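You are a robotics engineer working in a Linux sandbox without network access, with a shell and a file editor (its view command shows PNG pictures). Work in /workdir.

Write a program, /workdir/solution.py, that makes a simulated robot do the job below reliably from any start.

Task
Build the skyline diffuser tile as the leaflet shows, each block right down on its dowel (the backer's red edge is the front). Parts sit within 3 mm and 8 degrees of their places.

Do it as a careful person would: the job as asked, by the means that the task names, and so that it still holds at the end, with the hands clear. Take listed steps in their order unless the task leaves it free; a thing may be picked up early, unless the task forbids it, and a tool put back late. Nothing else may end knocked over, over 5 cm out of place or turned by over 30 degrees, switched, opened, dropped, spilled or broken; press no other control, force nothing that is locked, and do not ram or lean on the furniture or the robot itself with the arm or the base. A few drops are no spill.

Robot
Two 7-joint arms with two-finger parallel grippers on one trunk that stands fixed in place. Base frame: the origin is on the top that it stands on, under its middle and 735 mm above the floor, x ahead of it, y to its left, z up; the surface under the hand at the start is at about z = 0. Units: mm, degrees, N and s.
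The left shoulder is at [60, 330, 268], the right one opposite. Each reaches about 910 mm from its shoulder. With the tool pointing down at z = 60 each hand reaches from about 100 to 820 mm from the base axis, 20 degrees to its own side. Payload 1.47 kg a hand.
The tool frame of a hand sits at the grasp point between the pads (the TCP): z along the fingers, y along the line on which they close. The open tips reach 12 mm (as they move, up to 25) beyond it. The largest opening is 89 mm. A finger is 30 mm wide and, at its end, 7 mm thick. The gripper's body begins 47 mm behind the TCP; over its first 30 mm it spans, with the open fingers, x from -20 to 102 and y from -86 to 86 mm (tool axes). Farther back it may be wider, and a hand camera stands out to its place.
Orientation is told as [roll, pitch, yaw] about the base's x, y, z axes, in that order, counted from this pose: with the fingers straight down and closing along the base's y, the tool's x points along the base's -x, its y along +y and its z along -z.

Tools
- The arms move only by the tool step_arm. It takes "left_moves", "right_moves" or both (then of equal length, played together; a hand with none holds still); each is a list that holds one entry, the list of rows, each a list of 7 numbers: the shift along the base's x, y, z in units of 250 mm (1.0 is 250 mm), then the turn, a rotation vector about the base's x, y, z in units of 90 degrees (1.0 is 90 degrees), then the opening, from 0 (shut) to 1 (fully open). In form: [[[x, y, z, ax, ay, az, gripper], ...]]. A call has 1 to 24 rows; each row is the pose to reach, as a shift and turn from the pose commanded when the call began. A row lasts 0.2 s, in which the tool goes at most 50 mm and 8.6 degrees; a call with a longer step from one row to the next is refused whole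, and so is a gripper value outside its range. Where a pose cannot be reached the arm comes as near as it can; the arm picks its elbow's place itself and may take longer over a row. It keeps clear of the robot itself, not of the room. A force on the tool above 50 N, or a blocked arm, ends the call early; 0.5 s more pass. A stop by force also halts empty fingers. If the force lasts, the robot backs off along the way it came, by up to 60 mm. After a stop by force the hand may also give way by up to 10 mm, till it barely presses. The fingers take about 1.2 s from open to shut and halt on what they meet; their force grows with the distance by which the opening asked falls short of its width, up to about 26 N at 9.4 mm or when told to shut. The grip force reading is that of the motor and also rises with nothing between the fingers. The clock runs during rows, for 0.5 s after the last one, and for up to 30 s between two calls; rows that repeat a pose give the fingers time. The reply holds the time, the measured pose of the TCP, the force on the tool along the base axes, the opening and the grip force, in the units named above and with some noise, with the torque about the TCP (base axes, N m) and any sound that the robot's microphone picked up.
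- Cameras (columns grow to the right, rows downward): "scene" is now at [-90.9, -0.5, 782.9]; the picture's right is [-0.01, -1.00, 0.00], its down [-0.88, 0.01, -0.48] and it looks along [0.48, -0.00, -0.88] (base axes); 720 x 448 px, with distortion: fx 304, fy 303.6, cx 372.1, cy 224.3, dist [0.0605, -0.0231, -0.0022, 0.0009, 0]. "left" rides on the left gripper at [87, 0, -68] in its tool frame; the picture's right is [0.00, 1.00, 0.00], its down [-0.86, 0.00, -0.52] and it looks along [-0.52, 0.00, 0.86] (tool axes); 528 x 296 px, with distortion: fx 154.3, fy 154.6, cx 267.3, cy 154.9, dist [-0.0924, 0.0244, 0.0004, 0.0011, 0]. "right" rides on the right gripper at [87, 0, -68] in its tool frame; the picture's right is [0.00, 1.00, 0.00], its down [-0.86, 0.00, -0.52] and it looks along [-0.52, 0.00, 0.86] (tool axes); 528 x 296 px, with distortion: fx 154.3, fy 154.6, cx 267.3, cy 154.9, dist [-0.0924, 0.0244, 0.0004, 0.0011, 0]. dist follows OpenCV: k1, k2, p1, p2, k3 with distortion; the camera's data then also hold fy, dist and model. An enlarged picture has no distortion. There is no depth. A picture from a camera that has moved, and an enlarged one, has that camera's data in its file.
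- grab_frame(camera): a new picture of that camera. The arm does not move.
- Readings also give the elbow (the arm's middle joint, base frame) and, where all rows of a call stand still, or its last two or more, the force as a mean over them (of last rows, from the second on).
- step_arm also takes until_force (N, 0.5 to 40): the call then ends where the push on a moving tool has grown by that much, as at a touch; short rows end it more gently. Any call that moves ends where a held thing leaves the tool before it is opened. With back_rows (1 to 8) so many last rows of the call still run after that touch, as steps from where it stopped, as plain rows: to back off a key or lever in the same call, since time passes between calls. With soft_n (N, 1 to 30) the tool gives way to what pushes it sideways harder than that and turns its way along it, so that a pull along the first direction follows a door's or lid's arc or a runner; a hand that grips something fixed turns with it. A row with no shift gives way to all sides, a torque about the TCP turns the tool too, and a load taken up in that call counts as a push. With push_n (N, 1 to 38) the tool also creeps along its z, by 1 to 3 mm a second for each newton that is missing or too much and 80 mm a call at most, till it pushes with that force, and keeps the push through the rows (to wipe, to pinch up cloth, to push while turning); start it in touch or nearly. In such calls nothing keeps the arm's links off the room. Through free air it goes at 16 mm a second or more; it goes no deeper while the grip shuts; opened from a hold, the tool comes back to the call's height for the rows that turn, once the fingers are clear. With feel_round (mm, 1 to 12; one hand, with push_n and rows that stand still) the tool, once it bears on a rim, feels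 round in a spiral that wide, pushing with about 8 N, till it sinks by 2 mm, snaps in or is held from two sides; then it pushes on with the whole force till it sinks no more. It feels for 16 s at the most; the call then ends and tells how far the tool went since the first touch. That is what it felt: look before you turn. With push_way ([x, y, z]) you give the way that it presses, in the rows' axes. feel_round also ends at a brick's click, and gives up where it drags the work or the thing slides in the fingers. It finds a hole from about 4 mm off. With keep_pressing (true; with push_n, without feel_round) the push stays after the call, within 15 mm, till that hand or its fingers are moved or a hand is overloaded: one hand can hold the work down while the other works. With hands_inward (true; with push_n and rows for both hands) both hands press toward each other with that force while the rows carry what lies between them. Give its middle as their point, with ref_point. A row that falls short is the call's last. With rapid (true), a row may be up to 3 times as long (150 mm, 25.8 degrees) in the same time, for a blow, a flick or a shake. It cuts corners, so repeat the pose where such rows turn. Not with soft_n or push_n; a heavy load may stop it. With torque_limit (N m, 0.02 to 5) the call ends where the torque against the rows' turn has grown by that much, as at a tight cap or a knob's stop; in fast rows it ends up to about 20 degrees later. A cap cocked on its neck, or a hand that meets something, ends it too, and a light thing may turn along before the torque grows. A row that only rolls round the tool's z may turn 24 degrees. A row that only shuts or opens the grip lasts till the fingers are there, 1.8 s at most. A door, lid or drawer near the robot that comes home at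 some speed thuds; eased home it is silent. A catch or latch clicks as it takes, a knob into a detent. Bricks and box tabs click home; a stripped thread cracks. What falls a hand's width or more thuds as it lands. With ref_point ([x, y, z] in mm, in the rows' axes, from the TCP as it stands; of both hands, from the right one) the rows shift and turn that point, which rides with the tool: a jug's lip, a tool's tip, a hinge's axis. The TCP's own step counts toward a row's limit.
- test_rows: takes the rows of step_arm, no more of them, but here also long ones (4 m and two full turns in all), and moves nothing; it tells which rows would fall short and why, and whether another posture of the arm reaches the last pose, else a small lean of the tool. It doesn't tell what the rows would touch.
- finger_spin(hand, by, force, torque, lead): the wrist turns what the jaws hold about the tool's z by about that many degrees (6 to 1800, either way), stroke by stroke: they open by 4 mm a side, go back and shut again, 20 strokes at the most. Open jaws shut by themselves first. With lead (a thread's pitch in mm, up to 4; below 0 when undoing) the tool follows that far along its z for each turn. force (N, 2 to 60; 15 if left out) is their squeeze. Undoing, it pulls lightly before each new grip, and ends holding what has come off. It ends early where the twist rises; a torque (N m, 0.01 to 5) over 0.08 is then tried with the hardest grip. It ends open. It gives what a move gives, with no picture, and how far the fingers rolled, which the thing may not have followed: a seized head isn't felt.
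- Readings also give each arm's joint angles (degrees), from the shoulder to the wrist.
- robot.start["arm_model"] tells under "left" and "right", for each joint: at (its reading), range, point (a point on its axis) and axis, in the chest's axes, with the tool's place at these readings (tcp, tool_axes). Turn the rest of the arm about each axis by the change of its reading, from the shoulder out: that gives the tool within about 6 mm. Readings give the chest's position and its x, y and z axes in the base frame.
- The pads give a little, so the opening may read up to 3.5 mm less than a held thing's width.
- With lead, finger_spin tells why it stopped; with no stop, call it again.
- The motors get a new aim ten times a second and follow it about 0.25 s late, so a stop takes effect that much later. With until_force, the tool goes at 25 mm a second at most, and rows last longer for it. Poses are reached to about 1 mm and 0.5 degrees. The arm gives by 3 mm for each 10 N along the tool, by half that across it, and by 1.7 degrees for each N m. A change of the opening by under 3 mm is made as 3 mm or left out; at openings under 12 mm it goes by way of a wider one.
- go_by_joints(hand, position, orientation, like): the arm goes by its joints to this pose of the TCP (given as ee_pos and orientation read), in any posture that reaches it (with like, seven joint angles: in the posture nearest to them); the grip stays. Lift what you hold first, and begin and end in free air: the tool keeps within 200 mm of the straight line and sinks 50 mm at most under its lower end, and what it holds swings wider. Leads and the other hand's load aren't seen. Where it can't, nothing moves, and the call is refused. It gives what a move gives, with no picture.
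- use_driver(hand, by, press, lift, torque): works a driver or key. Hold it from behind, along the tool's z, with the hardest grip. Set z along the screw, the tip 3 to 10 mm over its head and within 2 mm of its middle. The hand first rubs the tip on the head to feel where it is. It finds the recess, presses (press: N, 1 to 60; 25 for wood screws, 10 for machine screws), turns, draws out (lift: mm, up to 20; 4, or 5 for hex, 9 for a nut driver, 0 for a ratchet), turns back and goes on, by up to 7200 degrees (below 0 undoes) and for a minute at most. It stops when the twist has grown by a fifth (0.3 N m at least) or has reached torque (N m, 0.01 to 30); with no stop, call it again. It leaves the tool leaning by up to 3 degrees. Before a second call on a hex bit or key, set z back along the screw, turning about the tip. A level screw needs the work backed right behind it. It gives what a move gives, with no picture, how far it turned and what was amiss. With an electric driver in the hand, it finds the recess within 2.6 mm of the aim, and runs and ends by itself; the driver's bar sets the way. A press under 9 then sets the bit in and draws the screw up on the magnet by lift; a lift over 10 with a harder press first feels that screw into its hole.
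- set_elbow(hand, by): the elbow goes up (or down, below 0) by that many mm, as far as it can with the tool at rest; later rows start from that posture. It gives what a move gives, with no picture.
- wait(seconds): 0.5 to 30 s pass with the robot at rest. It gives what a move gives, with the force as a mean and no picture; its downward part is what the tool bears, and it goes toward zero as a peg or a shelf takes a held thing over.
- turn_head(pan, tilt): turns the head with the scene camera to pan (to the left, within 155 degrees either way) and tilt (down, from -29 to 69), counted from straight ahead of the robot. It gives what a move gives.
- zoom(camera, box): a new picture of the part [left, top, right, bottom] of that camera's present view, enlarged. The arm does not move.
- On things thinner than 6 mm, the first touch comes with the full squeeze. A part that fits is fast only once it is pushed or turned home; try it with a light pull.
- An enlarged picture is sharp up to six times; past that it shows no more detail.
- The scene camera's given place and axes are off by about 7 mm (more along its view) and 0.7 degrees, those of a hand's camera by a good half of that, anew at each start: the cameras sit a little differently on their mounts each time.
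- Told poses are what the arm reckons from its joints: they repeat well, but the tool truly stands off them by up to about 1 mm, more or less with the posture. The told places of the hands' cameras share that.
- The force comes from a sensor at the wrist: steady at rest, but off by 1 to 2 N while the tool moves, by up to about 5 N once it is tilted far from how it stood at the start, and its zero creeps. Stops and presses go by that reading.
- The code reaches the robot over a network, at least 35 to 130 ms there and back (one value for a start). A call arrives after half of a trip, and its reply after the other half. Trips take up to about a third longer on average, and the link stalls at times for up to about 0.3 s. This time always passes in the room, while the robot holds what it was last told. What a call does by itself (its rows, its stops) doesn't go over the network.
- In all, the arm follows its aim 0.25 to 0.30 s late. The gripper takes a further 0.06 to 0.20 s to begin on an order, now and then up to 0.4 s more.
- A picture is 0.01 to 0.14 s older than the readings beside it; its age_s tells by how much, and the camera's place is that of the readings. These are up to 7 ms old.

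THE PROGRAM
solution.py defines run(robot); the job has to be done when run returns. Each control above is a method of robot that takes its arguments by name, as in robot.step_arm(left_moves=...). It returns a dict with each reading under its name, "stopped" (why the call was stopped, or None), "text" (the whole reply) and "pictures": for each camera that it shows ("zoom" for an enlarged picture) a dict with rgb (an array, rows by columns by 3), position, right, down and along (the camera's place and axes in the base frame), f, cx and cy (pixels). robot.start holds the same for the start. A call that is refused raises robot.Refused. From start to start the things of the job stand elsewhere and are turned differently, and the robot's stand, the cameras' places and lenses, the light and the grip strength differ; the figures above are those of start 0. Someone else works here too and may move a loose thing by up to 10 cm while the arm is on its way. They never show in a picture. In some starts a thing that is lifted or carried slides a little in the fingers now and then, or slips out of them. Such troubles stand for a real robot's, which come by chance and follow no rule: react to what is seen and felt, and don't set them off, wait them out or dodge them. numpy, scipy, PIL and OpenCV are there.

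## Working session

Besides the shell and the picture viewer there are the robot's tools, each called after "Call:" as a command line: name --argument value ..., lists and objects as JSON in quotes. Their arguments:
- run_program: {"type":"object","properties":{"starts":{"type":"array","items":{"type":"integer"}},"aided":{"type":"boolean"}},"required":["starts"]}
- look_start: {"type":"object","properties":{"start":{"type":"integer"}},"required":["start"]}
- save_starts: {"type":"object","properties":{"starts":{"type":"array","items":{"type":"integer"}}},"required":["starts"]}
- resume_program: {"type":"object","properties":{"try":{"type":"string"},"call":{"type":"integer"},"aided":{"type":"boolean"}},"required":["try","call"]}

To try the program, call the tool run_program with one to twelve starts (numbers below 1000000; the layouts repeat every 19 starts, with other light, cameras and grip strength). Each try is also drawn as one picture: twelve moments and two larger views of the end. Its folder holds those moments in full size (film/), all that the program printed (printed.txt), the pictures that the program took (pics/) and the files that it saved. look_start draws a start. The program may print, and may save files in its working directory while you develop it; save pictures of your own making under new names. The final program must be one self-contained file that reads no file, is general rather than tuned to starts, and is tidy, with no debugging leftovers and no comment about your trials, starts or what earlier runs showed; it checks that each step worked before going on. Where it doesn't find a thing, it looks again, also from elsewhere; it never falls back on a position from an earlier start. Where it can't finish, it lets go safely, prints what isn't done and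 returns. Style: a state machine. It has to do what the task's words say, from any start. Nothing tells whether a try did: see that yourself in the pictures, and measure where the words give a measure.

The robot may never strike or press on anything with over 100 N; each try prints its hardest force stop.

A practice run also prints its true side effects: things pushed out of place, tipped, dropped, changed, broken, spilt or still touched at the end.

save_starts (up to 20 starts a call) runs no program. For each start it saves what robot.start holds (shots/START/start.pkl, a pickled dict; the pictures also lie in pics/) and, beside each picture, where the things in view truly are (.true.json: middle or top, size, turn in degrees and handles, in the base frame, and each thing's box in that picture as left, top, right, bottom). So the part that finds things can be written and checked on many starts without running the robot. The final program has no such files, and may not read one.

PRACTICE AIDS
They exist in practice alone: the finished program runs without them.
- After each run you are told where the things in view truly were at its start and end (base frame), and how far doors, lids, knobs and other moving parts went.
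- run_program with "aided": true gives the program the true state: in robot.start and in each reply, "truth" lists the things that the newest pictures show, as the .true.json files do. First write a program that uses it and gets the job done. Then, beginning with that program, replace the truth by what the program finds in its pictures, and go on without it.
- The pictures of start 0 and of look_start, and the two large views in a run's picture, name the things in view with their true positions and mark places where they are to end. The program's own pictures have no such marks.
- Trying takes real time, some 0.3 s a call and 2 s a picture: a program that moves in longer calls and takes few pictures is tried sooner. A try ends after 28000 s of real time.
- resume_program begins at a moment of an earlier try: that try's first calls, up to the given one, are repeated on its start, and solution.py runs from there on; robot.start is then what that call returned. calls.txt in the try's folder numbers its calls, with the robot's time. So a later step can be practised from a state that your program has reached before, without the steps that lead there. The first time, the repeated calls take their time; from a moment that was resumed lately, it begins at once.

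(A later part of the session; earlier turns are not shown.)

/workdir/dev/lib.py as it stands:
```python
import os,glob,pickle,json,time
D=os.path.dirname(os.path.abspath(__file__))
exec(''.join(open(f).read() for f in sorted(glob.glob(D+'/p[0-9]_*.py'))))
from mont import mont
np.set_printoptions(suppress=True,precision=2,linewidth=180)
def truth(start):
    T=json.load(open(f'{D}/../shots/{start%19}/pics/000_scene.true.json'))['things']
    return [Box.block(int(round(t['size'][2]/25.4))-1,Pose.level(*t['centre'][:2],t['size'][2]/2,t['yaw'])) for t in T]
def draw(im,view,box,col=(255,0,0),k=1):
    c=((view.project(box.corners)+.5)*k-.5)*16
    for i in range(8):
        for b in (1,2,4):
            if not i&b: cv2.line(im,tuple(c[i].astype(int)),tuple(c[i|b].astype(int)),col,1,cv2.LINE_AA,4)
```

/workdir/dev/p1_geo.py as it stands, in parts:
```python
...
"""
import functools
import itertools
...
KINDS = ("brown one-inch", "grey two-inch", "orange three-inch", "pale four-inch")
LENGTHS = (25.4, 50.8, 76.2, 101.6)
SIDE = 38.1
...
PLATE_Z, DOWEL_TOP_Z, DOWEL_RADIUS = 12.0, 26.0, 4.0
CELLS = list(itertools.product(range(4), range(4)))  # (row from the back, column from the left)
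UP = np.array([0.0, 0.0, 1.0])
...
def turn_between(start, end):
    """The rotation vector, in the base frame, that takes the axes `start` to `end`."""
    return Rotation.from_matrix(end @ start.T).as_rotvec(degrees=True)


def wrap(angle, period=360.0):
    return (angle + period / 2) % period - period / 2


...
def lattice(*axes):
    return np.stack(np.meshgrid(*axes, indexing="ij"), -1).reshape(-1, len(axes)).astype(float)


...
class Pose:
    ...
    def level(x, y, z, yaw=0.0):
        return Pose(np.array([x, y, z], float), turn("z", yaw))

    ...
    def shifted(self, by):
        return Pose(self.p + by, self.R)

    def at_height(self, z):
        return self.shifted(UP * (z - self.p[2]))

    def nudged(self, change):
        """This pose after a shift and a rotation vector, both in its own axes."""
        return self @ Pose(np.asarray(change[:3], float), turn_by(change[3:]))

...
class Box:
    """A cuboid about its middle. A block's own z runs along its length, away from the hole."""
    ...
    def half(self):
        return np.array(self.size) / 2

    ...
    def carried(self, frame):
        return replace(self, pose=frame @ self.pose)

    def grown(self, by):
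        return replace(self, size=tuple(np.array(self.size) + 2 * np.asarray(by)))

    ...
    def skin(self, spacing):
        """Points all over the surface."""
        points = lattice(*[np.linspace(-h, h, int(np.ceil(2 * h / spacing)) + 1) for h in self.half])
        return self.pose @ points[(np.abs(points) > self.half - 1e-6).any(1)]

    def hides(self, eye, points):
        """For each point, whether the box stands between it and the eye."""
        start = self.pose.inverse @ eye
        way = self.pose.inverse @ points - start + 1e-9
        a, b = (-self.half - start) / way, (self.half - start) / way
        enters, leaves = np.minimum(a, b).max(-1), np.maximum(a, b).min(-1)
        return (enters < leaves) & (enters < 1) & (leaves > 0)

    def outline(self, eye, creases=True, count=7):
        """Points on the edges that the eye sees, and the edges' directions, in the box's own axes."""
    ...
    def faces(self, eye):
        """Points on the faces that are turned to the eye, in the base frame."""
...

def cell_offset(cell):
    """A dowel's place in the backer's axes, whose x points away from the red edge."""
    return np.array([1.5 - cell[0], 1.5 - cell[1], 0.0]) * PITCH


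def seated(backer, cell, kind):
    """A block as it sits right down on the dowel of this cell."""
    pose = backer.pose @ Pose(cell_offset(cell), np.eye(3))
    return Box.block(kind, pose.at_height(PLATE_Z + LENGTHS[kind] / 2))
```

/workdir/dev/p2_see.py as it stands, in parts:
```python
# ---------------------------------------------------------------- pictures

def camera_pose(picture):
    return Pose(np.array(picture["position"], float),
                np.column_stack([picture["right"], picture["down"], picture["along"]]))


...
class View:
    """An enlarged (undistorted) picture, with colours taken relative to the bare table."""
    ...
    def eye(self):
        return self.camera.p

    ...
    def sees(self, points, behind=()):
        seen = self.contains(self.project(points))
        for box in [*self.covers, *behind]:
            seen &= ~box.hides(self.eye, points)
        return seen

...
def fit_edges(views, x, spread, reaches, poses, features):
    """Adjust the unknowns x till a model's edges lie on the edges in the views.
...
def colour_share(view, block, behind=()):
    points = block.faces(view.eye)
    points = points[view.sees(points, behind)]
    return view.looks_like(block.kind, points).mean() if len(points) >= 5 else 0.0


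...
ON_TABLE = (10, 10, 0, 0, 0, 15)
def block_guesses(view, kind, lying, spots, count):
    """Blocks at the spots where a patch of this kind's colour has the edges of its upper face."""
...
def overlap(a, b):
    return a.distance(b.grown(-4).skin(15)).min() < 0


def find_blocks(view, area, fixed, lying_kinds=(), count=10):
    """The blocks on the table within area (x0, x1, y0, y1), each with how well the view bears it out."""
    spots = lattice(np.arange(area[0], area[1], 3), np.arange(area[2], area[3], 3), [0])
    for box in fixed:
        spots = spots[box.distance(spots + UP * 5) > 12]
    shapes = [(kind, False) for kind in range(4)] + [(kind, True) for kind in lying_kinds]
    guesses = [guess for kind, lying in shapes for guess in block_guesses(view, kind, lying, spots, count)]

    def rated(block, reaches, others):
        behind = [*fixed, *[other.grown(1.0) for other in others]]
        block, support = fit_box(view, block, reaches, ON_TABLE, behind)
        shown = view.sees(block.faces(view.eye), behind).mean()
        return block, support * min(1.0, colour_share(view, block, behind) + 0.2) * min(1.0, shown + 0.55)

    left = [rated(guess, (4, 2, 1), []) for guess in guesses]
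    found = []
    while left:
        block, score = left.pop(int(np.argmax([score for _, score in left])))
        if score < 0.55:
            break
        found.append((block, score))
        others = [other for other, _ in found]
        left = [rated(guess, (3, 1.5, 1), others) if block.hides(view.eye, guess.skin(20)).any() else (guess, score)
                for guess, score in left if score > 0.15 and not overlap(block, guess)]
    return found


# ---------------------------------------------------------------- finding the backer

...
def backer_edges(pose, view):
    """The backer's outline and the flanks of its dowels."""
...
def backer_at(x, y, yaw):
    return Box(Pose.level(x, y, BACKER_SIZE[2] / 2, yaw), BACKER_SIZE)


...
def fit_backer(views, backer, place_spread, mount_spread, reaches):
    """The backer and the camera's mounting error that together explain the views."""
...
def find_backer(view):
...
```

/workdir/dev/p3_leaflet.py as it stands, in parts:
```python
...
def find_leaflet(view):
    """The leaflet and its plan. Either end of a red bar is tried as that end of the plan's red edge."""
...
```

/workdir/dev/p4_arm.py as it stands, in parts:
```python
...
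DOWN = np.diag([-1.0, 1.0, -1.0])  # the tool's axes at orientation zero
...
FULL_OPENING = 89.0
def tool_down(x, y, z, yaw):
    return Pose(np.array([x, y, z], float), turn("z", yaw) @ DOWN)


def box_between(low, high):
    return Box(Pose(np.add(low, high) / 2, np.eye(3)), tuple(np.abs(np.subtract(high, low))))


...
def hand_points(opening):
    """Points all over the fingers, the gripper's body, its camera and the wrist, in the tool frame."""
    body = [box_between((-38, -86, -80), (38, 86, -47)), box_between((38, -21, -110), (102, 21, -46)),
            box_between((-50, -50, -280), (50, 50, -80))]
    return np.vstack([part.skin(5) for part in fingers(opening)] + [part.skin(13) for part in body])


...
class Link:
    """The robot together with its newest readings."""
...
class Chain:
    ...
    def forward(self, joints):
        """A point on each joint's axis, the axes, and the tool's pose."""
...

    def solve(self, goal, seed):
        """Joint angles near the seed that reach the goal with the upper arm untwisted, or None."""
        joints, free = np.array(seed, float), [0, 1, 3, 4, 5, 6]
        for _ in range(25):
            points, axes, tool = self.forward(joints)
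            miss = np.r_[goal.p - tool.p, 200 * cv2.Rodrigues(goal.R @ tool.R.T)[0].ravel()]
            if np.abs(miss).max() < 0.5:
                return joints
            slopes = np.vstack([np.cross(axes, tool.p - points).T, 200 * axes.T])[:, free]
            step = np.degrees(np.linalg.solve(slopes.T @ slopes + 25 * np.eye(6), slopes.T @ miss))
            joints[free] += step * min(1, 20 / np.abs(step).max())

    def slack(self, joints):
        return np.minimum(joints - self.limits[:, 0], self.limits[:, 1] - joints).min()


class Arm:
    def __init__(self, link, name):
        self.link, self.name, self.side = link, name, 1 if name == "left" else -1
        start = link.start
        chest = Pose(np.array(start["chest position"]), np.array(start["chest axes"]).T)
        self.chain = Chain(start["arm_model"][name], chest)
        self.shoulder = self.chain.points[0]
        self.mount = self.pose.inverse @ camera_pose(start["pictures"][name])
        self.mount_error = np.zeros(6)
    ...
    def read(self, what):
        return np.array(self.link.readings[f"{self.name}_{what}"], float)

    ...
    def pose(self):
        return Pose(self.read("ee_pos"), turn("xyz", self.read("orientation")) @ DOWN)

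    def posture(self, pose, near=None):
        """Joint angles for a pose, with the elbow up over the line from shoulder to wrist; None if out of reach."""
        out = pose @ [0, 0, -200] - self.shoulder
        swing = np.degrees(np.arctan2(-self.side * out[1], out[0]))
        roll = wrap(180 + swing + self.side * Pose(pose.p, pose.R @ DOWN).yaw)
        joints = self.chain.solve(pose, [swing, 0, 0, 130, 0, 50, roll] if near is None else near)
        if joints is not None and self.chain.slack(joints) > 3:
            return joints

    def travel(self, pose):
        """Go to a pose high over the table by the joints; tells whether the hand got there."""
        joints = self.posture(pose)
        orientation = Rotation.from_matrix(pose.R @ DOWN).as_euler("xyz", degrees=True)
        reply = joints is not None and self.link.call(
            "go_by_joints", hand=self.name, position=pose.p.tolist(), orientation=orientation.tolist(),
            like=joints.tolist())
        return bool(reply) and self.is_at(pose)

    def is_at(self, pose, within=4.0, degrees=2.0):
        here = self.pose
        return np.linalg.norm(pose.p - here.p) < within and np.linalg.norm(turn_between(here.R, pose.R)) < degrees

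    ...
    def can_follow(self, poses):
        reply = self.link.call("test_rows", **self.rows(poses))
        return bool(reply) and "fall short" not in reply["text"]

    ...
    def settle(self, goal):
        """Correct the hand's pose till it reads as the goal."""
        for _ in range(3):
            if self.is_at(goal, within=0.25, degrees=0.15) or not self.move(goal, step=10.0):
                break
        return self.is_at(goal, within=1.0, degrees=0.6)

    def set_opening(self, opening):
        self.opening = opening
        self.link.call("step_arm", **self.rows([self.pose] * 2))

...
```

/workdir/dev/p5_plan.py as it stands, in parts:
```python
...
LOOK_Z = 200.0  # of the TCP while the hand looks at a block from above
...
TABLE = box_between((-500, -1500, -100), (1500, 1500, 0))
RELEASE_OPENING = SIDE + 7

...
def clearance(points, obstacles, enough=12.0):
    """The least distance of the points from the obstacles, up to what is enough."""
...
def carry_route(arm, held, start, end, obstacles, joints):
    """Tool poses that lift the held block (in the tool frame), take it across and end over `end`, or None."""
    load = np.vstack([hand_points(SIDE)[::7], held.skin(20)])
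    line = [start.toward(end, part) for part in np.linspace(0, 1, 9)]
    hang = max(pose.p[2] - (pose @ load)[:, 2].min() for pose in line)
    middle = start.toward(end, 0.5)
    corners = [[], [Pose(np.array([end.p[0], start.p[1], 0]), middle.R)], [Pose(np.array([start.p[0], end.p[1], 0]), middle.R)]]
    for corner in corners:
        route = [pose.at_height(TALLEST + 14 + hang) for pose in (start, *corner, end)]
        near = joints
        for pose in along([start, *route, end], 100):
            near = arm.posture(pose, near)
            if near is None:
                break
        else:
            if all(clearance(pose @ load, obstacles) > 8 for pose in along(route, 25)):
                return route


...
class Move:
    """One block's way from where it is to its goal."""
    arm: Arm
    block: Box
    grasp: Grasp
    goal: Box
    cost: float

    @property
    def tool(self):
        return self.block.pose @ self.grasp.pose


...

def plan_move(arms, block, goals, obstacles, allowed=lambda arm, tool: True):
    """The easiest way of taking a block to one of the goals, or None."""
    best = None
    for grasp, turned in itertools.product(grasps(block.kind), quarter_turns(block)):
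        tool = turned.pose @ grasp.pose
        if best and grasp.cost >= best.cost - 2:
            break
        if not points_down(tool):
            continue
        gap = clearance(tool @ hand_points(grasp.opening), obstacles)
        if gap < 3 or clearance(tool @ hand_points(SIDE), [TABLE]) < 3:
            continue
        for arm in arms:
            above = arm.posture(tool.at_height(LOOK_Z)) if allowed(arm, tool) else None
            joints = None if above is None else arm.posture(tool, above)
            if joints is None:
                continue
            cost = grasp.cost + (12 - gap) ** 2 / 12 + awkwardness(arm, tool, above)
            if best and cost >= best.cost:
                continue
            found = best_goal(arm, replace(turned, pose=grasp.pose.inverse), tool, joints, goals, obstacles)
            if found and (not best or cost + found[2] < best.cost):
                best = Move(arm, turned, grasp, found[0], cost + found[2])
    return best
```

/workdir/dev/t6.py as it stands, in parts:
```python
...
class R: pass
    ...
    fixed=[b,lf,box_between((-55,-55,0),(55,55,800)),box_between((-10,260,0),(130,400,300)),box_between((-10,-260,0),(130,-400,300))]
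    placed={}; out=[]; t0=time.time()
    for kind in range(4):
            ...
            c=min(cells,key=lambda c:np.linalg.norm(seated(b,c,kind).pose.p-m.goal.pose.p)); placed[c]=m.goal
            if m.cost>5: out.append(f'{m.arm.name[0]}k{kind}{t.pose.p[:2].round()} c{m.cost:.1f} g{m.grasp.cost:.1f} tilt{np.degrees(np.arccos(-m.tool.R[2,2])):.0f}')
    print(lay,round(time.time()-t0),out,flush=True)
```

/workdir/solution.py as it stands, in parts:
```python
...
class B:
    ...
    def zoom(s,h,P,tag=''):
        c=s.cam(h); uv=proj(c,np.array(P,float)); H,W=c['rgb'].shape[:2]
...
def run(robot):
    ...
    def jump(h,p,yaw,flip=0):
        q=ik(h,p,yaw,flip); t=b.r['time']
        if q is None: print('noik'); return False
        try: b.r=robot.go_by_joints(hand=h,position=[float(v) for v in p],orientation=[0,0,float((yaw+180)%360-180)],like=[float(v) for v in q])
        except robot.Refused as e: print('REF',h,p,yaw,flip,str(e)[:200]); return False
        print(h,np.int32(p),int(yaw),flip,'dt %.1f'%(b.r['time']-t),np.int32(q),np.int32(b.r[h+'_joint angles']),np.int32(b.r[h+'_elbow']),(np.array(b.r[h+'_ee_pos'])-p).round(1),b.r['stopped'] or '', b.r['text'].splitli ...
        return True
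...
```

```bash
cd /workdir/dev; python3 - <<'EOF'
s=open('p1_geo.py').read()
s=s.replace('''def cell_offset(cell):''','''class Pillar(Box):
    """A round column that just fills its box."""

    def distance(self, points):
        local = self.pose.inverse @ points
        return np.maximum(np.linalg.norm(local[..., :2], axis=-1) - self.half[0], np.abs(local[..., 2]) - self.half[2])


def cell_offset(cell):''')
open('p1_geo.py','w').write(s)
s=open('p4_arm.py').read()
a=s.index('    def solve(self'); b=s.index('class Arm:')
s=s[:a]+'''    def solve(self, goal, seed):
        """Joint angles near the seed that reach the goal, with little twist of the upper arm; or None."""
        low, high = (self.limits + [4, -4]).T
        joints = np.clip(seed, low, high)
        for _ in range(20):
            points, axes, tool = self.forward(joints)
            miss = np.r_[goal.p - tool.p, 200 * cv2.Rodrigues(goal.R @ tool.R.T)[0].ravel()]
            if np.abs(miss).max() < 0.5:
                return joints
            slopes = np.vstack([np.cross(axes, tool.p - points).T, 200 * axes.T])
            ease = np.array([1, 1, 0.2, 1, 1, 1, 1])
            for _ in range(2):
                step = np.degrees(ease * np.linalg.solve(ease * slopes @ slopes.T + 9 * np.eye(6), miss).dot(slopes))
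                ease = ease * ~(((joints <= low) & (step < 0)) | ((joints >= high) & (step > 0)))
            joints = np.clip(joints + step * min(1, 25 / max(np.abs(step).max(), 1e-6)), low, high)

    def limbs(self, joints):
        """Points along the middle of the upper arm and the forearm."""
        shoulder, _, _, elbow, wrist = self.forward(joints)[0][:5]
        return np.vstack([np.linspace(shoulder, elbow, 7), np.linspace(elbow, wrist, 8)[1:]])


'''+s[b:]
a=s.index('    def posture(self'); b=s.index('    def travel(')
s=s[:a]+'''    def posture(self, pose, flipped=False):
        """Joint angles for a pose with the elbow up, or None. A flipped wrist reaches closer to the arm's foot."""
        out = pose @ [0, 0, -200] - self.shoulder
        swing = np.degrees(np.arctan2(-self.side * out[1], out[0]))
        roll = 180 + swing + self.side * Pose(pose.p, pose.R @ DOWN).yaw
        wrist = [165, -50, wrap(roll + 180)] if flipped else [0, 50, wrap(roll)]
        return self.chain.solve(pose, [swing, 0, 0, 130, *wrist])

'''+s[b:]
s=s.replace('''    def travel(self, pose):
        """Go to a pose high over the table by the joints; tells whether the hand got there."""
        joints = self.posture(pose)
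''','''    def travel(self, pose, flipped=False):
        """Go to a pose high over the table by the joints; tells whether the hand got there."""
        joints = self.posture(pose, flipped)
''')
a=s.index('    body = [box_between((-38'); b=s.index('    return np.vstack([part.skin(5)')
s=s[:a]+'''    wide = np.interp(opening, (SIDE, FULL_OPENING), (77, 86))
    body = [box_between((-21, -wide, -77), (21, wide, -47)), box_between((-38, -wide, -100), (38, wide, -77)),
            box_between((21, -21, -110), (102, 21, -46)), box_between((-42, -42, -280), (42, 42, -100))]
'''+s[b:]
open('p4_arm.py','w').write(s)
s=open('p5_plan.py').read()
s=s.replace("near = arm.posture(pose, near)","near = arm.chain.solve(pose, near)")
s=s.replace('''        for arm in arms:
            above = arm.posture(tool.at_height(LOOK_Z)) if allowed(arm, tool) else None
            joints = None if above is None else arm.posture(tool, above)
            if joints is None:
                continue
''','''        for arm, flipped in itertools.product(arms, (False, True)):
            if not allowed(arm, flipped, tool) or (flipped and np.linalg.norm((tool.p - arm.shoulder)[:2]) > 220):
                continue
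            above = arm.posture(tool.at_height(LOOK_Z), flipped)
            joints = None if above is None else arm.chain.solve(tool, above)
            if joints is None or clearance(arm.chain.limbs(joints), [TRUNK], 60) < 60:
                continue
''')
s=s.replace("allowed=lambda arm, tool: True","allowed=lambda arm, flipped, tool: True")
s=s.replace("cost = grasp.cost + (12","cost = grasp.cost + 8 * flipped + (12")
s=s.replace("best = Move(arm, turned,","best = Move(arm, flipped, turned,")
s=s.replace("""    arm: Arm
    block: Box""","""    arm: Arm
    flipped: bool
    block: Box""")
s=s.replace("RELEASE_OPENING =","TRUNK = Pillar(Pose.level(0, 0, 400), (104, 104, 800))\nRELEASE_OPENING =")
open('p5_plan.py','w').write(s)
s=open('t6.py').read()
a=s.index('    fixed=['); b=s.index('    placed={}')
s=s[:a]+"    fixed=[b,lf,TRUNK]+[Pillar(Pose.level(60,y,165),(130,130,330)) for y in (330,-330)]\n"+s[b:]
s=s.replace("m.cost>5","m.cost>11").replace("{m.arm.name[0]}k","{m.arm.name[0]}{\"F\"*m.flipped}k")
open('t6.py','w').write(s)
EOF
python3 t6.py
```

```text
0 4 ['FAIL0[362. 203.]']
1 7 []
2 5 ['FAIL1[427. 170.]']
3 5 ['lk1[ 103. -159.] c11.2 g4.4 tilt15']
4 8 []
5 5 []
6 11 ['rk0[124. 143.] c11.5 g5.4 tilt15', 'rk1[140. 253.] c13.4 g3.0 tilt15']
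7 7 []
8 7 []
9 11 ['lk0[ 67. -95.] c12.5 g8.4 tilt30', 'rk0[156. 226.] c13.9 g5.4 tilt15', 'FAIL0[293. 167.]', 'rFk1[  22. -185.] c15.1 g3.0 tilt15']
10 6 ['lk0[ 126. -177.] c11.0 g1.4 tilt0', 'lk0[378.  98.] c12.6 g9.8 tilt30', 'FAIL0[ 386. -273.]', 'rk1[ 115. -241.] c17.1 g9.0 tilt45']
11 12 []
12 6 ['rFk1[ 194. -266.] c13.4 g3.0 tilt15']
13 5 ['rk1[ 152. -245.] c11.9 g6.0 tilt30']
14 7 []
15 7 []
16 6 []
17 4 []
18 5 []
```

```bash
cd /workdir/dev; python3 - <<'EOF'
s=open('p2_see.py').read()
a=s.index('def find_blocks('); b=s.index('# ---------------------------------------------------------------- finding the backer')
s=s[:a]+'''def rate_block(view, block, reaches, behind):
    """The block fitted to the view, and how well edges and colour bear it out."""
    block, support = fit_box(view, block, reaches, ON_TABLE, behind)
    shown = view.sees(block.faces(view.eye), behind).mean()
    return block, support * min(1.0, colour_share(view, block, behind) + 0.2) * min(1.0, shown + 0.55)


def find_blocks(view, spots, fixed, known=(), lying_kinds=()):
    """The blocks that stand at these spots of the table, each with its rating, the clearest first."""
    for box in fixed:
        spots = spots[box.distance(spots + UP * 5) > 12]
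    shapes = [(kind, False) for kind in range(4)] + [(kind, True) for kind in lying_kinds]
    count = 4 + len(spots) // 4000
    guesses = [*known, *[guess for kind, lying in shapes for guess in block_guesses(view, kind, lying, spots, count)]]
    left = [rate_block(view, guess, (4, 2, 1), fixed) for guess in guesses]
    found, behind = [], list(fixed)
    while left:
        block, score = left.pop(int(np.argmax([score for _, score in left])))
        if score < 0.55:
            break
        found.append((block, score))
        behind.append(block.grown(1.0))
        left = [rate_block(view, guess, (3, 1.5, 1), behind) if block.hides(view.eye, guess.skin(20)).any()
                else (guess, score) for guess, score in left if score > 0.15 and not overlap(block, guess)]
    return found


'''+s[b:]
s=s.replace('''    return a.distance(b.grown(-4).skin(15)).min() < 0''','''    return np.linalg.norm(a.pose.p - b.pose.p) < 110 and a.distance(b.grown(-4).skin(15)).min() < 0''')
s+='''

def fit_tile(view, backer, placed):
    """The backer as this one view shows it, going by the blocks on it as well."""
    def edges(pose, view):
        shift = pose @ backer.pose.inverse
        blocks = [block.carried(shift) for block in placed]
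        points, ways = backer_edges(pose, view)
        for block in blocks:
            own, own_ways = block.outline(view.eye)
            frame = pose.inverse @ block.pose
            points, ways = np.vstack([points, frame @ own]), np.vstack([ways, own_ways @ frame.R.T])
        seen = view.sees(pose @ points, [block.grown(-0.3) for block in blocks])
        return points[seen], ways[seen]

    x, support = fit_edges([view], [*backer.pose.p[:2], backer.pose.yaw], (0.7, 0.7, 0.2), (1.5, 1, 0.7),
                           lambda x, view: (backer_at(*x).pose, view.camera), edges)
    return backer_at(*x), support
'''
open('p2_see.py','w').write(s)
EOF
cat > p6_job.py <<'EOF'


# ---------------------------------------------------------------- what is known of the table

KIT_AREA = (0, 640, -520, 520)
LOST_REACH = 150.0


def area_round(point, reach):
    return point[0] - reach, point[0] + reach, point[1] - reach, point[1] + reach


def area_corners(area, height=0.0):
    return lattice(area[:2], area[2:], (0, height))


class Bench:
    """The backer, the leaflet with its plan, the blocks that are set and those that are still loose."""

    def __init__(self, arms):
        self.robot_parts = [TRUNK] + [Pillar(Pose.level(*arm.shoulder[:2], 165), (130, 130, 330)) for arm in arms]
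        self.backer = self.leaflet = self.plan = None
        self.placed, self.loose, self.fallen_kinds = {}, [], set()

    @property
    def fixed(self):
        stand = replace(self.leaflet, pose=self.leaflet.pose.nudged([45, 0, 0, 0, 0, 0])).grown((50, 5, 5))
        return [self.backer, stand, *self.robot_parts, *self.placed.values()]

    def obstacles(self, but=None):
        return self.fixed + [block for block in self.loose if block is not but]

    def open_cells(self, kind):
        return [cell for cell in CELLS if self.plan[cell] == kind and cell not in self.placed]

    @property
    def step(self):
        """The kind of block that the leaflet asks for now; None when the tile is full."""
        return next((kind for kind in range(4) if self.open_cells(kind)), None)

    def missing(self, kind):
        return len(self.open_cells(kind)) - sum(block.kind == kind for block in self.loose)

    def update(self, view, area):
        """Take in what a view shows of the loose blocks within area (x0, x1, y0, y1)."""
        spots = lattice(np.arange(area[0], area[1], 3), np.arange(area[2], area[3], 3), [0])
        known = [block for block in self.loose if area[0] < block.pose.p[0] < area[1] and area[2] < block.pose.p[1] < area[3]]
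        found = find_blocks(view, spots, self.fixed, known, self.fallen_kinds)
        blocks = [block for block, _ in found]
        gone = [block for block in known if view.sees(block.faces(view.eye), self.obstacles(block) + blocks).mean() > 0.6]
        before = self.loose
        self.loose = [block for block in before if block not in gone and not any(overlap(block, new) for new in blocks)]
        for block, score in found:
            if score > 0.72 or any(old.kind == block.kind and overlap(old, block) for old in before):
                if self.missing(block.kind) <= 0:
                    self.forget_one(block, blocks)
                if self.missing(block.kind) > 0:
                    self.loose.append(block)

    def forget_one(self, newcomer, in_view):
        """A block has turned up at a new place, so the nearest one of its kind that is out of view has gone."""
        others = [block for block in self.loose if block.kind == newcomer.kind and block not in in_view]
        if others:
            self.loose.remove(min(others, key=lambda block: np.linalg.norm(block.pose.p - newcomer.pose.p)))

    def free_spots(self, block, away_from=()):
        """Upright poses for the block on open table, the nearest first."""
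        x, y = self.backer.pose.p[:2]
        spots = lattice(np.arange(160, x + 140, 30), np.arange(-390, 391, 30), [10])
        room = np.min([box.distance(spots) for box in self.obstacles(block)]
                      + [box.distance(spots) - 50 for box in [*away_from, self.backer.grown((-35, -35, 0))]], axis=0)
        merit = np.minimum(room, 90) - np.linalg.norm(spots - block.pose.p, axis=1) / 10
        best = [n for n in np.argsort(-merit) if room[n] > 45][:12:3]
        return [Box.block(block.kind, Pose.level(*spots[n, :2], LENGTHS[block.kind] / 2)) for n in best]


# ---------------------------------------------------------------- the job

class State(enum.Enum):
    FIND_TILE = enum.auto()
    CALIBRATE = enum.auto()
    SURVEY = enum.auto()
    CHOOSE = enum.auto()
    APPROACH = enum.auto()
    GRIP = enum.auto()
    CARRY = enum.auto()
    AIM = enum.auto()
    LOWER = enum.auto()
    RELEASE = enum.auto()
    LOST = enum.auto()
    INSPECT = enum.auto()
    GIVE_UP = enum.auto()
    DONE = enum.auto()


class Job:
    """Each state is the method of its name, which returns the next state."""

    def __init__(self, robot):
        self.link = Link(robot)
        self.arms = [Arm(self.link, "left"), Arm(self.link, "right")]
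        self.bench = Bench(self.arms)
        self.scene_error = np.zeros(6)
        self.move = None  # the move under way
        self.held = None  # its block in the tool frame
        self.seat = None  # the tool pose at which that block is right down
        self.nudge = np.zeros(3)
        self.touches = 0
        self.failed = []  # (arm, flipped, tool pose) of grips that did not work out
        self.problem = ""

    def run(self):
        state = State.FIND_TILE
        for _ in range(600):
            state = getattr(self, state.name.lower())()
            if state is State.DONE:
                return
        self.problem = "too many attempts"
        self.give_up()

    def stop(self, problem):
        self.problem = problem
        return State.GIVE_UP

    # ---- helpers

    def park(self, arm):
        if arm.is_at(arm.home):
            return True
        if arm.pose.p[2] < LOOK_Z - 25:
            arm.move(arm.pose.at_height(LOOK_Z))
        return arm.travel(arm.home)

    def scene_picture(self, points):
        return self.link.zoom("scene", camera_pose(self.link.start["pictures"]["scene"]), points)

    def views_of_the_middle(self):
        yield View(self.scene_picture(lattice((130, 560), (-330, 330), (0,)).tolist() + [[600, 0, 270]]))
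        for arm, x, y in itertools.product(self.arms, (330, 400), (0, 120)):
            if arm.travel(tool_down(x, arm.side * y, 330, 0)):
                view = arm.view(lattice((x - 200, x + 230), (-270, 270), (0,)))
                self.park(arm)
                yield view

    def usable(self, arm, flipped, tool):
        return not any(arm is other and flipped == wrist and np.linalg.norm(tool.p - pose.p) < 12
                       and np.linalg.norm(turn_between(tool.R, pose.R)) < 8 for other, wrist, pose in self.failed)

    def plan_for(self, block, goals, arms=None):
        return plan_move(arms or self.arms, block, goals, self.bench.obstacles(block), self.usable)

    def seats(self, kind):
        return [seated(self.bench.backer, cell, kind) for cell in self.bench.open_cells(kind)]

    def cell_of(self, goal):
        """The cell that a goal lies in; None if it is on the table."""
        return next((cell for cell in CELLS
                     if np.linalg.norm(seated(self.bench.backer, cell, goal.kind).pose.p - goal.pose.p) < 10), None)

    # ---- states

    def find_tile(self):
        bench = self.bench
        if not all(self.park(arm) for arm in self.arms):
            return self.stop("the hands could not be moved out of the way")
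        for view in self.views_of_the_middle():
            bench.backer = bench.backer or find_backer(view)
            if not bench.plan:
                bench.leaflet, bench.plan = find_leaflet(view) or (None, None)
            if bench.backer and bench.plan:
                return State.CALIBRATE
        return self.stop("the leaflet could not be read" if bench.backer else "the backer was not found")

    def calibrate(self):
        """Each hand looks at the backer from several sides, which tells how its camera sits."""
        bench, rough = self.bench, self.bench.backer
        for arm in self.arms:
            for _ in range(3):
                pictures = []
                for yaw, aside, z in ((0, 50, 180), (0, -50, 180), (90, 50, 240), (90, -50, 180), (180, 0, 180)):
                    spot = Pose.level(*bench.backer.pose.p, arm.side * yaw) @ [40, aside, 0]
                    if arm.travel(tool_down(*spot[:2], z, arm.side * yaw)):
                        pictures.append(arm.picture(bench.backer.grown((20, 20, 0)).corners))
                backer, arm.mount_error, support = calibrate(pictures, bench.backer) if pictures else (None, None, 0)
                if support > 0.75 and len(pictures) > 2:
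                    break
            else:
                return self.stop(f"the {arm.name} hand's camera does not make out the backer")
            bench.backer = arm.backer = backer
            self.park(arm)
        picture = self.scene_picture(bench.backer.grown((120, 160, 0)).corners)
        rough = find_backer(View(picture)) or rough
        shift = np.r_[(bench.backer.pose.p - rough.pose.p) @ camera_pose(picture).R, 0, 0, 0]
        self.scene_error = fit_backer([View(picture, shift)], bench.backer, (0.01, 0.01, 0.01), (7, 0.7), (3, 3, 2))[1]
        bench.leaflet = replace(bench.leaflet, pose=bench.leaflet.pose.shifted(bench.backer.pose.p - rough.pose.p))
        return State.SURVEY

    def survey(self):
        """Find the loose blocks with the scene camera; look with the hands where some are missing."""
        bench = self.bench
        for arm in self.arms:
            self.park(arm)
        for area in ((0, 620, -50, 520), (0, 620, -520, 50)):
            near, far = sorted(area[2:], key=abs)
            points = [[0, near, 0], [0, 0.8 * far, 0], [600, far, 100], [600, near, 100]]
            bench.update(View(self.scene_picture(points), self.scene_error), area)
        for arm, (x, y) in itertools.product(self.arms, ((330, 100), (330, 330), (500, 300))):
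            if not any(bench.missing(kind) > 0 for kind in range(4)):
                break
            self.park(self.arms[arm is self.arms[0]])
            if arm.travel(tool_down(x, arm.side * y, 280, 0)):
                area = area_round(arm.pose.p - [60, 0, 0], 180)
                bench.update(arm.view(area_corners(area)), area)
        return State.CHOOSE

    def choose(self):
        bench, kind = self.bench, self.bench.step
        if kind is None:
            return State.INSPECT
        blocks = [block for block in bench.loose if block.kind == kind]
        if not blocks:
            return self.stop(f"no more {KINDS[kind]} blocks were found")
        moves = [move for move in (self.plan_for(block, self.seats(kind)) for block in blocks if block.upright) if move]
        busy = self.move and self.move.arm
        self.move = min(moves, key=lambda move: move.cost + 2 * (move.arm is not busy), default=None)
        for block in blocks:
            self.move = self.move or self.plan_for(block, bench.free_spots(block)) or self.make_room(block)
        return State.APPROACH if self.move else self.stop(f"a {KINDS[kind]} block is out of the hands' reach")

    def make_room(self, wanted):
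        """A move that takes away a neighbour which keeps the hands from the wanted block."""
        bench = self.bench
        near = [block for block in bench.loose if block is not wanted and np.linalg.norm(block.pose.p - wanted.pose.p) < 150]
        for block in sorted(near, key=lambda block: np.linalg.norm((block.pose.p - wanted.pose.p)[:2])):
            others = [box for box in bench.obstacles(wanted) if box is not block]
            if plan_move(self.arms, wanted, self.seats(wanted.kind) + bench.free_spots(wanted), others, self.usable):
                move = self.plan_for(block, bench.free_spots(block, [wanted]))
                if move:
                    return move

    def approach(self):
        """Go over the block and look at it and its neighbours anew."""
        bench, move, arm = self.bench, self.move, self.move.arm
        self.park(self.arms[arm is self.arms[0]])
        if not arm.travel(move.tool.at_height(LOOK_Z), move.flipped):
            self.failed.append((arm, move.flipped, move.tool))
            return State.CHOOSE
        area = area_round(move.block.pose.p, 125)
        bench.update(arm.view(area_corners(area_round(move.block.pose.p, 105), 60)), area)
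        block = next((block for block in bench.loose if block.kind == move.block.kind and overlap(block, move.block)), None)
        if block is None:
            return State.SURVEY if bench.missing(move.block.kind) > 0 else State.CHOOSE
        goals = self.seats(block.kind) if self.cell_of(move.goal) else [move.goal]
        again = plan_move([arm], block, goals, bench.obstacles(block), lambda arm, flipped, tool: (
            flipped == move.flipped and np.linalg.norm(turn_between(tool.R, move.tool.R)) < 20 and self.usable(arm, flipped, tool)))
        if again is None:
            return State.CHOOSE
        self.move = again
        bench.loose[bench.loose.index(block)] = again.block
        return State.GRIP

    def grip(self):
        bench, move, arm = self.bench, self.move, self.move.arm
        if not arm.can_follow([move.tool.at_height(LOOK_Z), move.tool]):
            self.failed.append((arm, move.flipped, move.tool))
            return State.CHOOSE
        arm.opening = move.grasp.opening
        over = move.tool.at_height(max(move.tool.p[2] + 30, max(LENGTHS) + FINGERTIP + 20))
        if arm.move(move.tool.at_height(LOOK_Z), over) and arm.move(move.tool, step=5.0, until_force=6):
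            arm.settle(move.tool)
            block, score = rate_block(arm.view(move.block.grown(15).corners), move.block, (4, 2, 1), bench.obstacles(move.block))
            if score > 0.4 and np.linalg.norm(block.pose.p - move.block.pose.p) < 5:
                arm.set_opening(0)
                if arm.holds_block:
                    bench.loose.remove(move.block)
                    self.held = replace(block, pose=move.grasp.pose.inverse)
                    return State.CARRY
                arm.set_opening(move.grasp.opening)
        self.failed.append((arm, move.flipped, move.tool))
        arm.move(arm.pose.at_height(LOOK_Z))
        return State.APPROACH

    def carry(self):
        bench, move, arm = self.bench, self.move, self.move.arm
        end = move.goal.pose @ self.held.pose.inverse
        route = carry_route(arm, self.held, arm.pose, end, bench.obstacles(), arm.read("joint angles"))
        if not route:
            return self.stop("no route")
        arm.move(arm.pose.shifted(UP * 10), step=5.0)
        if not arm.move(*route) or not arm.holds_block:
            return State.LOST
        self.nudge, self.touches = np.zeros(3), 0
        return State.AIM

    def aim(self):
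        """Hold the block just over what lies below, and see how it sits in the hand and over the tile."""
        bench, move, arm = self.bench, self.move, self.move.arm
        cell = self.cell_of(move.goal)
        near = [block.top for block in bench.placed.values() if np.linalg.norm((block.pose.p - move.goal.pose.p)[:2]) < 60]
        rise = UP * (max([DOWEL_TOP_Z, *near]) + 15 - move.goal.bottom)
        arm.move((move.goal.pose @ self.held.pose.inverse).shifted(rise))
        if not arm.holds_block:
            return State.LOST
        block = self.held.carried(arm.pose)
        view = arm.view(np.vstack([block.grown(10).corners, area_corners(area_round(move.goal.pose.p, 55), 20)]))
        block, support = fit_box(view, block, (5, 3, 2, 1, 0.7), (4, 0.1, 4, 0.1, 4, 0.1), in_base_axes=False)
        self.held = block.carried(arm.pose.inverse)
        goal = move.goal.pose
        if cell:
            view.covers.append(block.grown(1.5))
            placed = [seated(arm.backer, at, bench.plan[at]) for at in bench.placed]
            tile, share = fit_tile(view, arm.backer, placed)
            goal = (tile if share > 0.5 else arm.backer).pose @ bench.backer.pose.inverse @ goal
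        self.seat = (goal @ self.held.pose.inverse).shifted(self.nudge)
        arm.settle(self.seat.shifted(rise - UP * 9))
        return State.LOWER

    def lower(self):
        arm = self.move.arm
        arm.move(self.seat.shifted(-UP * 4), step=2.5, until_force=4)
        if not arm.holds_block:
            return State.LOST
        height = arm.pose.p[2] - self.seat.p[2]
        if height < 2.0:
            return State.RELEASE
        self.touches += 1
        if self.touches > 4:
            return self.stop("a block does not go down on its dowel")
        arm.move(arm.pose.shifted(UP * 6), step=3.0)
        return State.AIM

    def release(self):
        bench, move, arm = self.bench, self.move, self.move.arm
        arm.set_opening(RELEASE_OPENING)
        arm.move(arm.pose.shifted(UP * 30), step=8.0)
        arm.move(arm.pose.at_height(LOOK_Z))
        cell, self.held = self.cell_of(move.goal), None
        if cell:
            bench.placed[cell] = seated(bench.backer, cell, move.goal.kind)
        else:
            bench.loose.append(move.goal)
        return State.CHOOSE

    def lost(self):
        arm = self.move.arm
        self.bench.fallen_kinds.add(self.held.kind)
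        self.held = None
        arm.set_opening(RELEASE_OPENING)
        return State.SURVEY

    def inspect(self):
        for arm in self.arms:
            self.park(arm)
        return State.DONE

    def give_up(self):
        print("Not finished:", self.problem)
        return State.DONE


def run(robot):
    Job(robot).run()
EOF
sed -i 's/^import functools/import enum\nimport functools/' p1_geo.py
cat > tail.py <<'EOF'


# ======== DEV ONLY
import pickle, time, traceback
np.set_printoptions(suppress=True, precision=1, linewidth=200)
LOG = []
def _wrap():
    global run, fit_tile, fit_box
    def state(name):
        f = getattr(Job, name)
        def g(self):
            t = time.process_time(); LOG.append(dict(t='state', name=name, call=N[0]))
            r = f(self); extra = ''; m = self.move; rd = self.link.readings
            if name in ('choose', 'approach') and m: extra = f'{m.arm.name}{"F"*m.flipped} k{m.block.kind} {m.block.pose.p} up{m.block.pose.R[2,2]:.1f} tilt{np.degrees(np.arccos(min(1,-m.tool.R[2,2]))):.0f} g{m.grasp.cost:.1f} c{m.cost:.1f} -> {self.cell_of(m.goal) or m.goal.pose.p}'
            if name in ('survey', 'approach'): extra += f' miss{[self.bench.missing(k) for k in range(4)]}'
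            if name == 'calibrate': extra = ' '.join(f'{a.backer.pose.p[:2]} {a.backer.pose.yaw:.2f} {a.mount_error}' for a in self.arms if hasattr(a, 'backer'))
            if name == 'find_tile' and self.bench.plan: extra = ''.join('BGOP'[k] for k in self.bench.plan.values()) + f' {self.bench.leaflet.pose.p}'
            if name == 'aim' and self.held:
                d = m.grasp.pose @ self.held.pose; extra = f'held {d.p} {turn_between(np.eye(3), d.R)} {INFO}'
            if name == 'lower' and self.held:
                a = m.arm; extra = f'off {a.pose.p - self.seat.p} rot{turn_between(self.seat.R, a.pose.R)} F{a.read("wrist_force")} T{a.read("torque")*1000} {rd["stopped"]}'
            print(f'{N[0]} t{rd["time"]:.0f} cpu{time.process_time()-t:.1f} {name}->{r.name} {extra}'[:330]); INFO.clear()
            return r
        setattr(Job, name, g)
    for s in State:
        if s is not State.DONE: state(s.name.lower())
    N = [0]; INFO = []
    ft, fb = fit_tile, fit_box
    def fit_tile(view, backer, placed):
        r = ft(view, backer, placed); INFO.append(f'tile{(r[0].pose.p-backer.pose.p)[:2]} {r[0].pose.yaw-backer.pose.yaw:.2f} s{r[1]:.2f}'); return r
    def fit_box(view, box, reaches, spread, behind=(), in_base_axes=True):
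        r = fb(view, box, reaches, spread, behind, in_base_axes)
        if not in_base_axes: INFO.append(f's{r[1]:.2f}')
        return r
    class Spy:
        def __init__(s, robot): s.r = robot; s.start = robot.start; s.Refused = robot.Refused
        def __getattr__(s, name):
            def f(**kw):
                N[0] += 1
                try: r = getattr(s.r, name)(**kw)
                except s.Refused as e:
                    print('   REFUSED', name, str(e)[:120]); raise
                if r.get('stopped') and 'until_force' not in kw: print('   STOP', name, r['stopped'])
                if name == 'test_rows' and 'short' in r['text']: print('   ', r['text'][:200])
                e = dict(t=name, call=N[0], kw=kw, r={k: v for k, v in r.items() if k != 'pictures'})
                if name == 'zoom':
                    p = dict(r['pictures']['zoom']); p.pop('rgb'); e['pic'] = p
                    e['state'] = pickle.dumps(dict(loose=[(b.kind, b.pose.p, b.pose.R) for b in J[0].bench.loose], placed=list(J[0].bench.placed), held=J[0].held and (J[0].held.kind, J[0].held.pose.p, J[0].held.pose.R), me={a.name: a.mount_error for a in J[0].arms}, se=J[0].scene_error, rd={k: v for k, v in J[0].link.readings.items() if k not in ('pictures', 'arm_model')}, backer=J[0].bench.backer and (*J[0].bench.backer.pose.p[:2], J[0].bench.backer.pose.yaw), leaflet=J[0].bench.leaflet and (J[0].bench.leaflet.pose.p, J[0].bench.leaflet.pose.R)))
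                LOG.append(e)
                return r
            return f
    J = []
    def run(robot):
        t = time.time()
        try:
            J.append(Job(Spy(robot))); J[0].run()
        except Exception: print(traceback.format_exc()[-900:])
        pickle.dump(LOG, open('log.pkl', 'wb'))
        print('placed', len(J[0].bench.placed), 'real', round(time.time() - t))
_wrap()
EOF
cat > mk.sh <<'EOF'
#!/bin/bash
cd /workdir/dev
if [ "$1" = final ]; then cat p[0-9]_*.py > ../solution.py; else cat p[0-9]_*.py tail.py > ../solution.py; fi
python3 -c "import ast;ast.parse(open('../solution.py').read())"; python3 -m pyflakes ../solution.py 2>/dev/null | head; wc -l ../solution.py
EOF
chmod +x mk.sh; ./mk.sh
```

```text
1322 ../solution.py
```

Call:
run_program --starts '[7]' --aided true

```text
start 7: the program ran to its end; ended at 188 s after 130 calls; force stops 0; side effects: tile brown4 is still touched; picture: runs/008_start7/film.png
truly, at the start (base frame, mm): three-inch tile block middle [418.0, 256.0, 38.0], turned -103.0 degrees; one-inch tile block middle [250.0, 202.0, 13.0], turned -97.0 degrees; four-inch tile block middle [574.0, 205.0, 51.0], turned -91.0 degrees; two-inch tile block middle [202.0, 284.0, 25.0], turned -51.0 degrees; four-inch tile block middle [412.0, -238.0, 51.0], turned -100.0 degrees; two-inch tile block middle [193.0, -223.0, 25.0], turned -70.0 degrees; three-inch tile block middle [299.0, -237.0, 38.0], turned -72.0 degrees; one-inch tile block middle [192.0, -16.0, 13.0], turned -143.0 degrees; one-inch tile block middle [366.0, 164.0, 13.0], turned -116.0 degrees; three-inch tile block middle [370.0, 343.0, 38.0], turned -120.0 degrees; two-inch tile block middle [430.0, 187.0, 25.0], turned -105.0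 degrees; four-inch tile block middle [563.0, 295.0, 51.0], turned -107.0 degrees; two-inch tile block middle [405.0, -138.0, 25.0], turned -102.0 degrees; four-inch tile block middle [397.0, -306.0, 51.0], turned -69.0 degrees; one-inch tile block middle [221.0, -133.0, 13.0], turned -82.0 degrees; three-inch tile block middle [236.0, -301.0, 38.0], turned -86.0 degrees
truly, at the end (base frame, mm): three-inch tile block middle [418.0, 256.0, 38.0], turned -103.0 degrees; one-inch tile block middle [250.0, 202.0, 13.0], turned -97.0 degrees; four-inch tile block middle [574.0, 205.0, 51.0], turned -91.0 degrees; two-inch tile block middle [202.0, 284.0, 25.0], turned -51.0 degrees; four-inch tile block middle [412.0, -238.0, 51.0], turned -100.0 degrees; two-inch tile block middle [193.0, -223.0, 25.0], turned -70.0 degrees; three-inch tile block middle [299.0, -237.0, 38.0], turned -72.0 degrees; one-inch tile block middle [278.0, -3.0, 25.0], turned 173.0 degrees; one-inch tile block middle [326.0, 70.0, 25.0], turned -97.0 degrees; three-inch tile block middle [370.0, 343.0, 38.0], turned -120.0 degrees; two-inch tile block middle [430.0, 187.0, 25.0], turned -105.0 degrees; four-inch tile block middle [563.0, 295.0, 51.0], turned -107.0 degrees; two-inch tile block middle [405.0, -138.0, 25.0], turned -102.0 degrees; four-inch tile block middle [397.0, -306.0, 51.0], turned -69.0 degrees; one-inch tile block middle [352.0, -51.0, 36.0], turned -97.0 degrees; three-inch tile block middle [236.0, -301.0, 38.0], turned -86.0 degrees
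.   0.3  0.4] rot[-0.1  0.1 -0.2] F[-0.6  0.   0.5] T[ 30. -70.  10.] stopped in row 11 (left hand): the force on the tool changed by as much as was asked; the commanded pose now lies on the row's line, as far along as the tool got
63 t98 cpu0.0 release->CHOOSE 
63 t98 cpu0.5 choose->APPROACH left k0 [191.7 -15.6  12.7] up1.0 tilt0 g1.4 c2.8 -> (3, 2)
65 t100 cpu0.2 approach->GRIP left k0 [192.5 -16.   12.7] up1.0 tilt0 g1.4 c2.8 -> (3, 2) miss[0, 0, 0, 2]
73 t112 cpu0.0 grip->CARRY 
75 t117 cpu0.0 carry->AIM 
80 t122 cpu0.1 aim->LOWER held [ 1.1 -0.1  0.9] [0.  0.5 0. ] ['s1.00', 'tile[ 0.6 -0.3] -0.19 s0.80']
81 t125 cpu0.0 lower->RELEASE off [0.5 0.2 0.2] rot[0.  0.4 0. ] F[-0.4  0.3  1. ] T[ 30. -30.  10.] stopped in row 10 (left hand): the force on the tool changed by as much as was asked; the commanded pose now lies on the row's line, as far along as the tool got
84 t130 cpu0.0 release->CHOOSE 
84 t130 cpu0.6 choose->APPROACH left k0 [ 220.7 -133.6   12.7] up1.0 tilt0 g1.4 c6.8 -> (1, 3)
86 t133 cpu0.3 approach->GRIP left k0 [ 220.7 -132.5   12.7] up1.0 tilt0 g1.4 c6.7 -> (1, 3) miss[0, 0, 0, 2]
94 t146 cpu0.1 grip->CARRY 
96 t150 cpu0.0 carry->AIM 
101 t155 cpu0.0 aim->LOWER held [0.5 0.  0.1] [ 0.  -1.4 -0. ] ['s1.00', 'tile[0.1 0.1] -0.17 s0.65']
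103 t158 cpu0.0 lower->AIM off [-0.1  0.1 19.5] rot[-0.1  0.  -0. ] F[-0.5  0.   0. ] T[ 10. -60.   0.] None
108 t163 cpu0.0 aim->LOWER held [0.5 0.2 0.5] [ 0.   0.6 -0.1] ['s1.00', 'tile[0.1 0.2] -0.22 s0.67']
110 t166 cpu0.0 lower->AIM off [ 0.   0.3 18.5] rot[-0.  -0.3  0.3] F[-0.5  0.1 -0.1] T[-10. -60.   0.] None
115 t171 cpu0.0 aim->LOWER held [ 0.7  0.1 -0. ] [ 0.  -1.5 -0.1] ['s1.00', 'tile[0.2 0. ] -0.16 s0.65']
117 t174 cpu0.0 lower->AIM off [-0.5 -0.  18.5] rot[-0.1 -0.1  0.2] F[-0.5  0.   0. ] T[ 10. -60.  10.] None
122 t179 cpu0.0 aim->LOWER held [0.5 0.  0.1] [ 0.1  0.8 -0.1] ['s1.00', 'tile[ 0.2 -0.2] -0.31 s0.61']
124 t182 cpu0.0 lower->AIM off [-0.3  0.2 17.5] rot[ 0.  -0.1 -0.2] F[-0.3  0.1  0. ] T[-10. -40.   0.] None
129 t186 cpu0.0 aim->LOWER held [ 0.6 -0.  -0.2] [ 0.1  1.  -0.1] ['s1.00', 'tile[ 0.3 -0.2] -0.27 s0.66']
130 t188 cpu0.0 lower->GIVE_UP off [ 0.4  0.2 11.5] rot[-0.1 -0.  -0.1] F[-0.4  0.4  0.4] T[ 30. -50.   0.] stopped in row 6 (left hand): the force on the tool changed by as much as was asked; the commanded pose now lies on the row's line, as far along as the tool got
Not finished: a block does not go down on its dowel
130 t188 cpu0.0 give_up->DONE 
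placed 2 real 150
```

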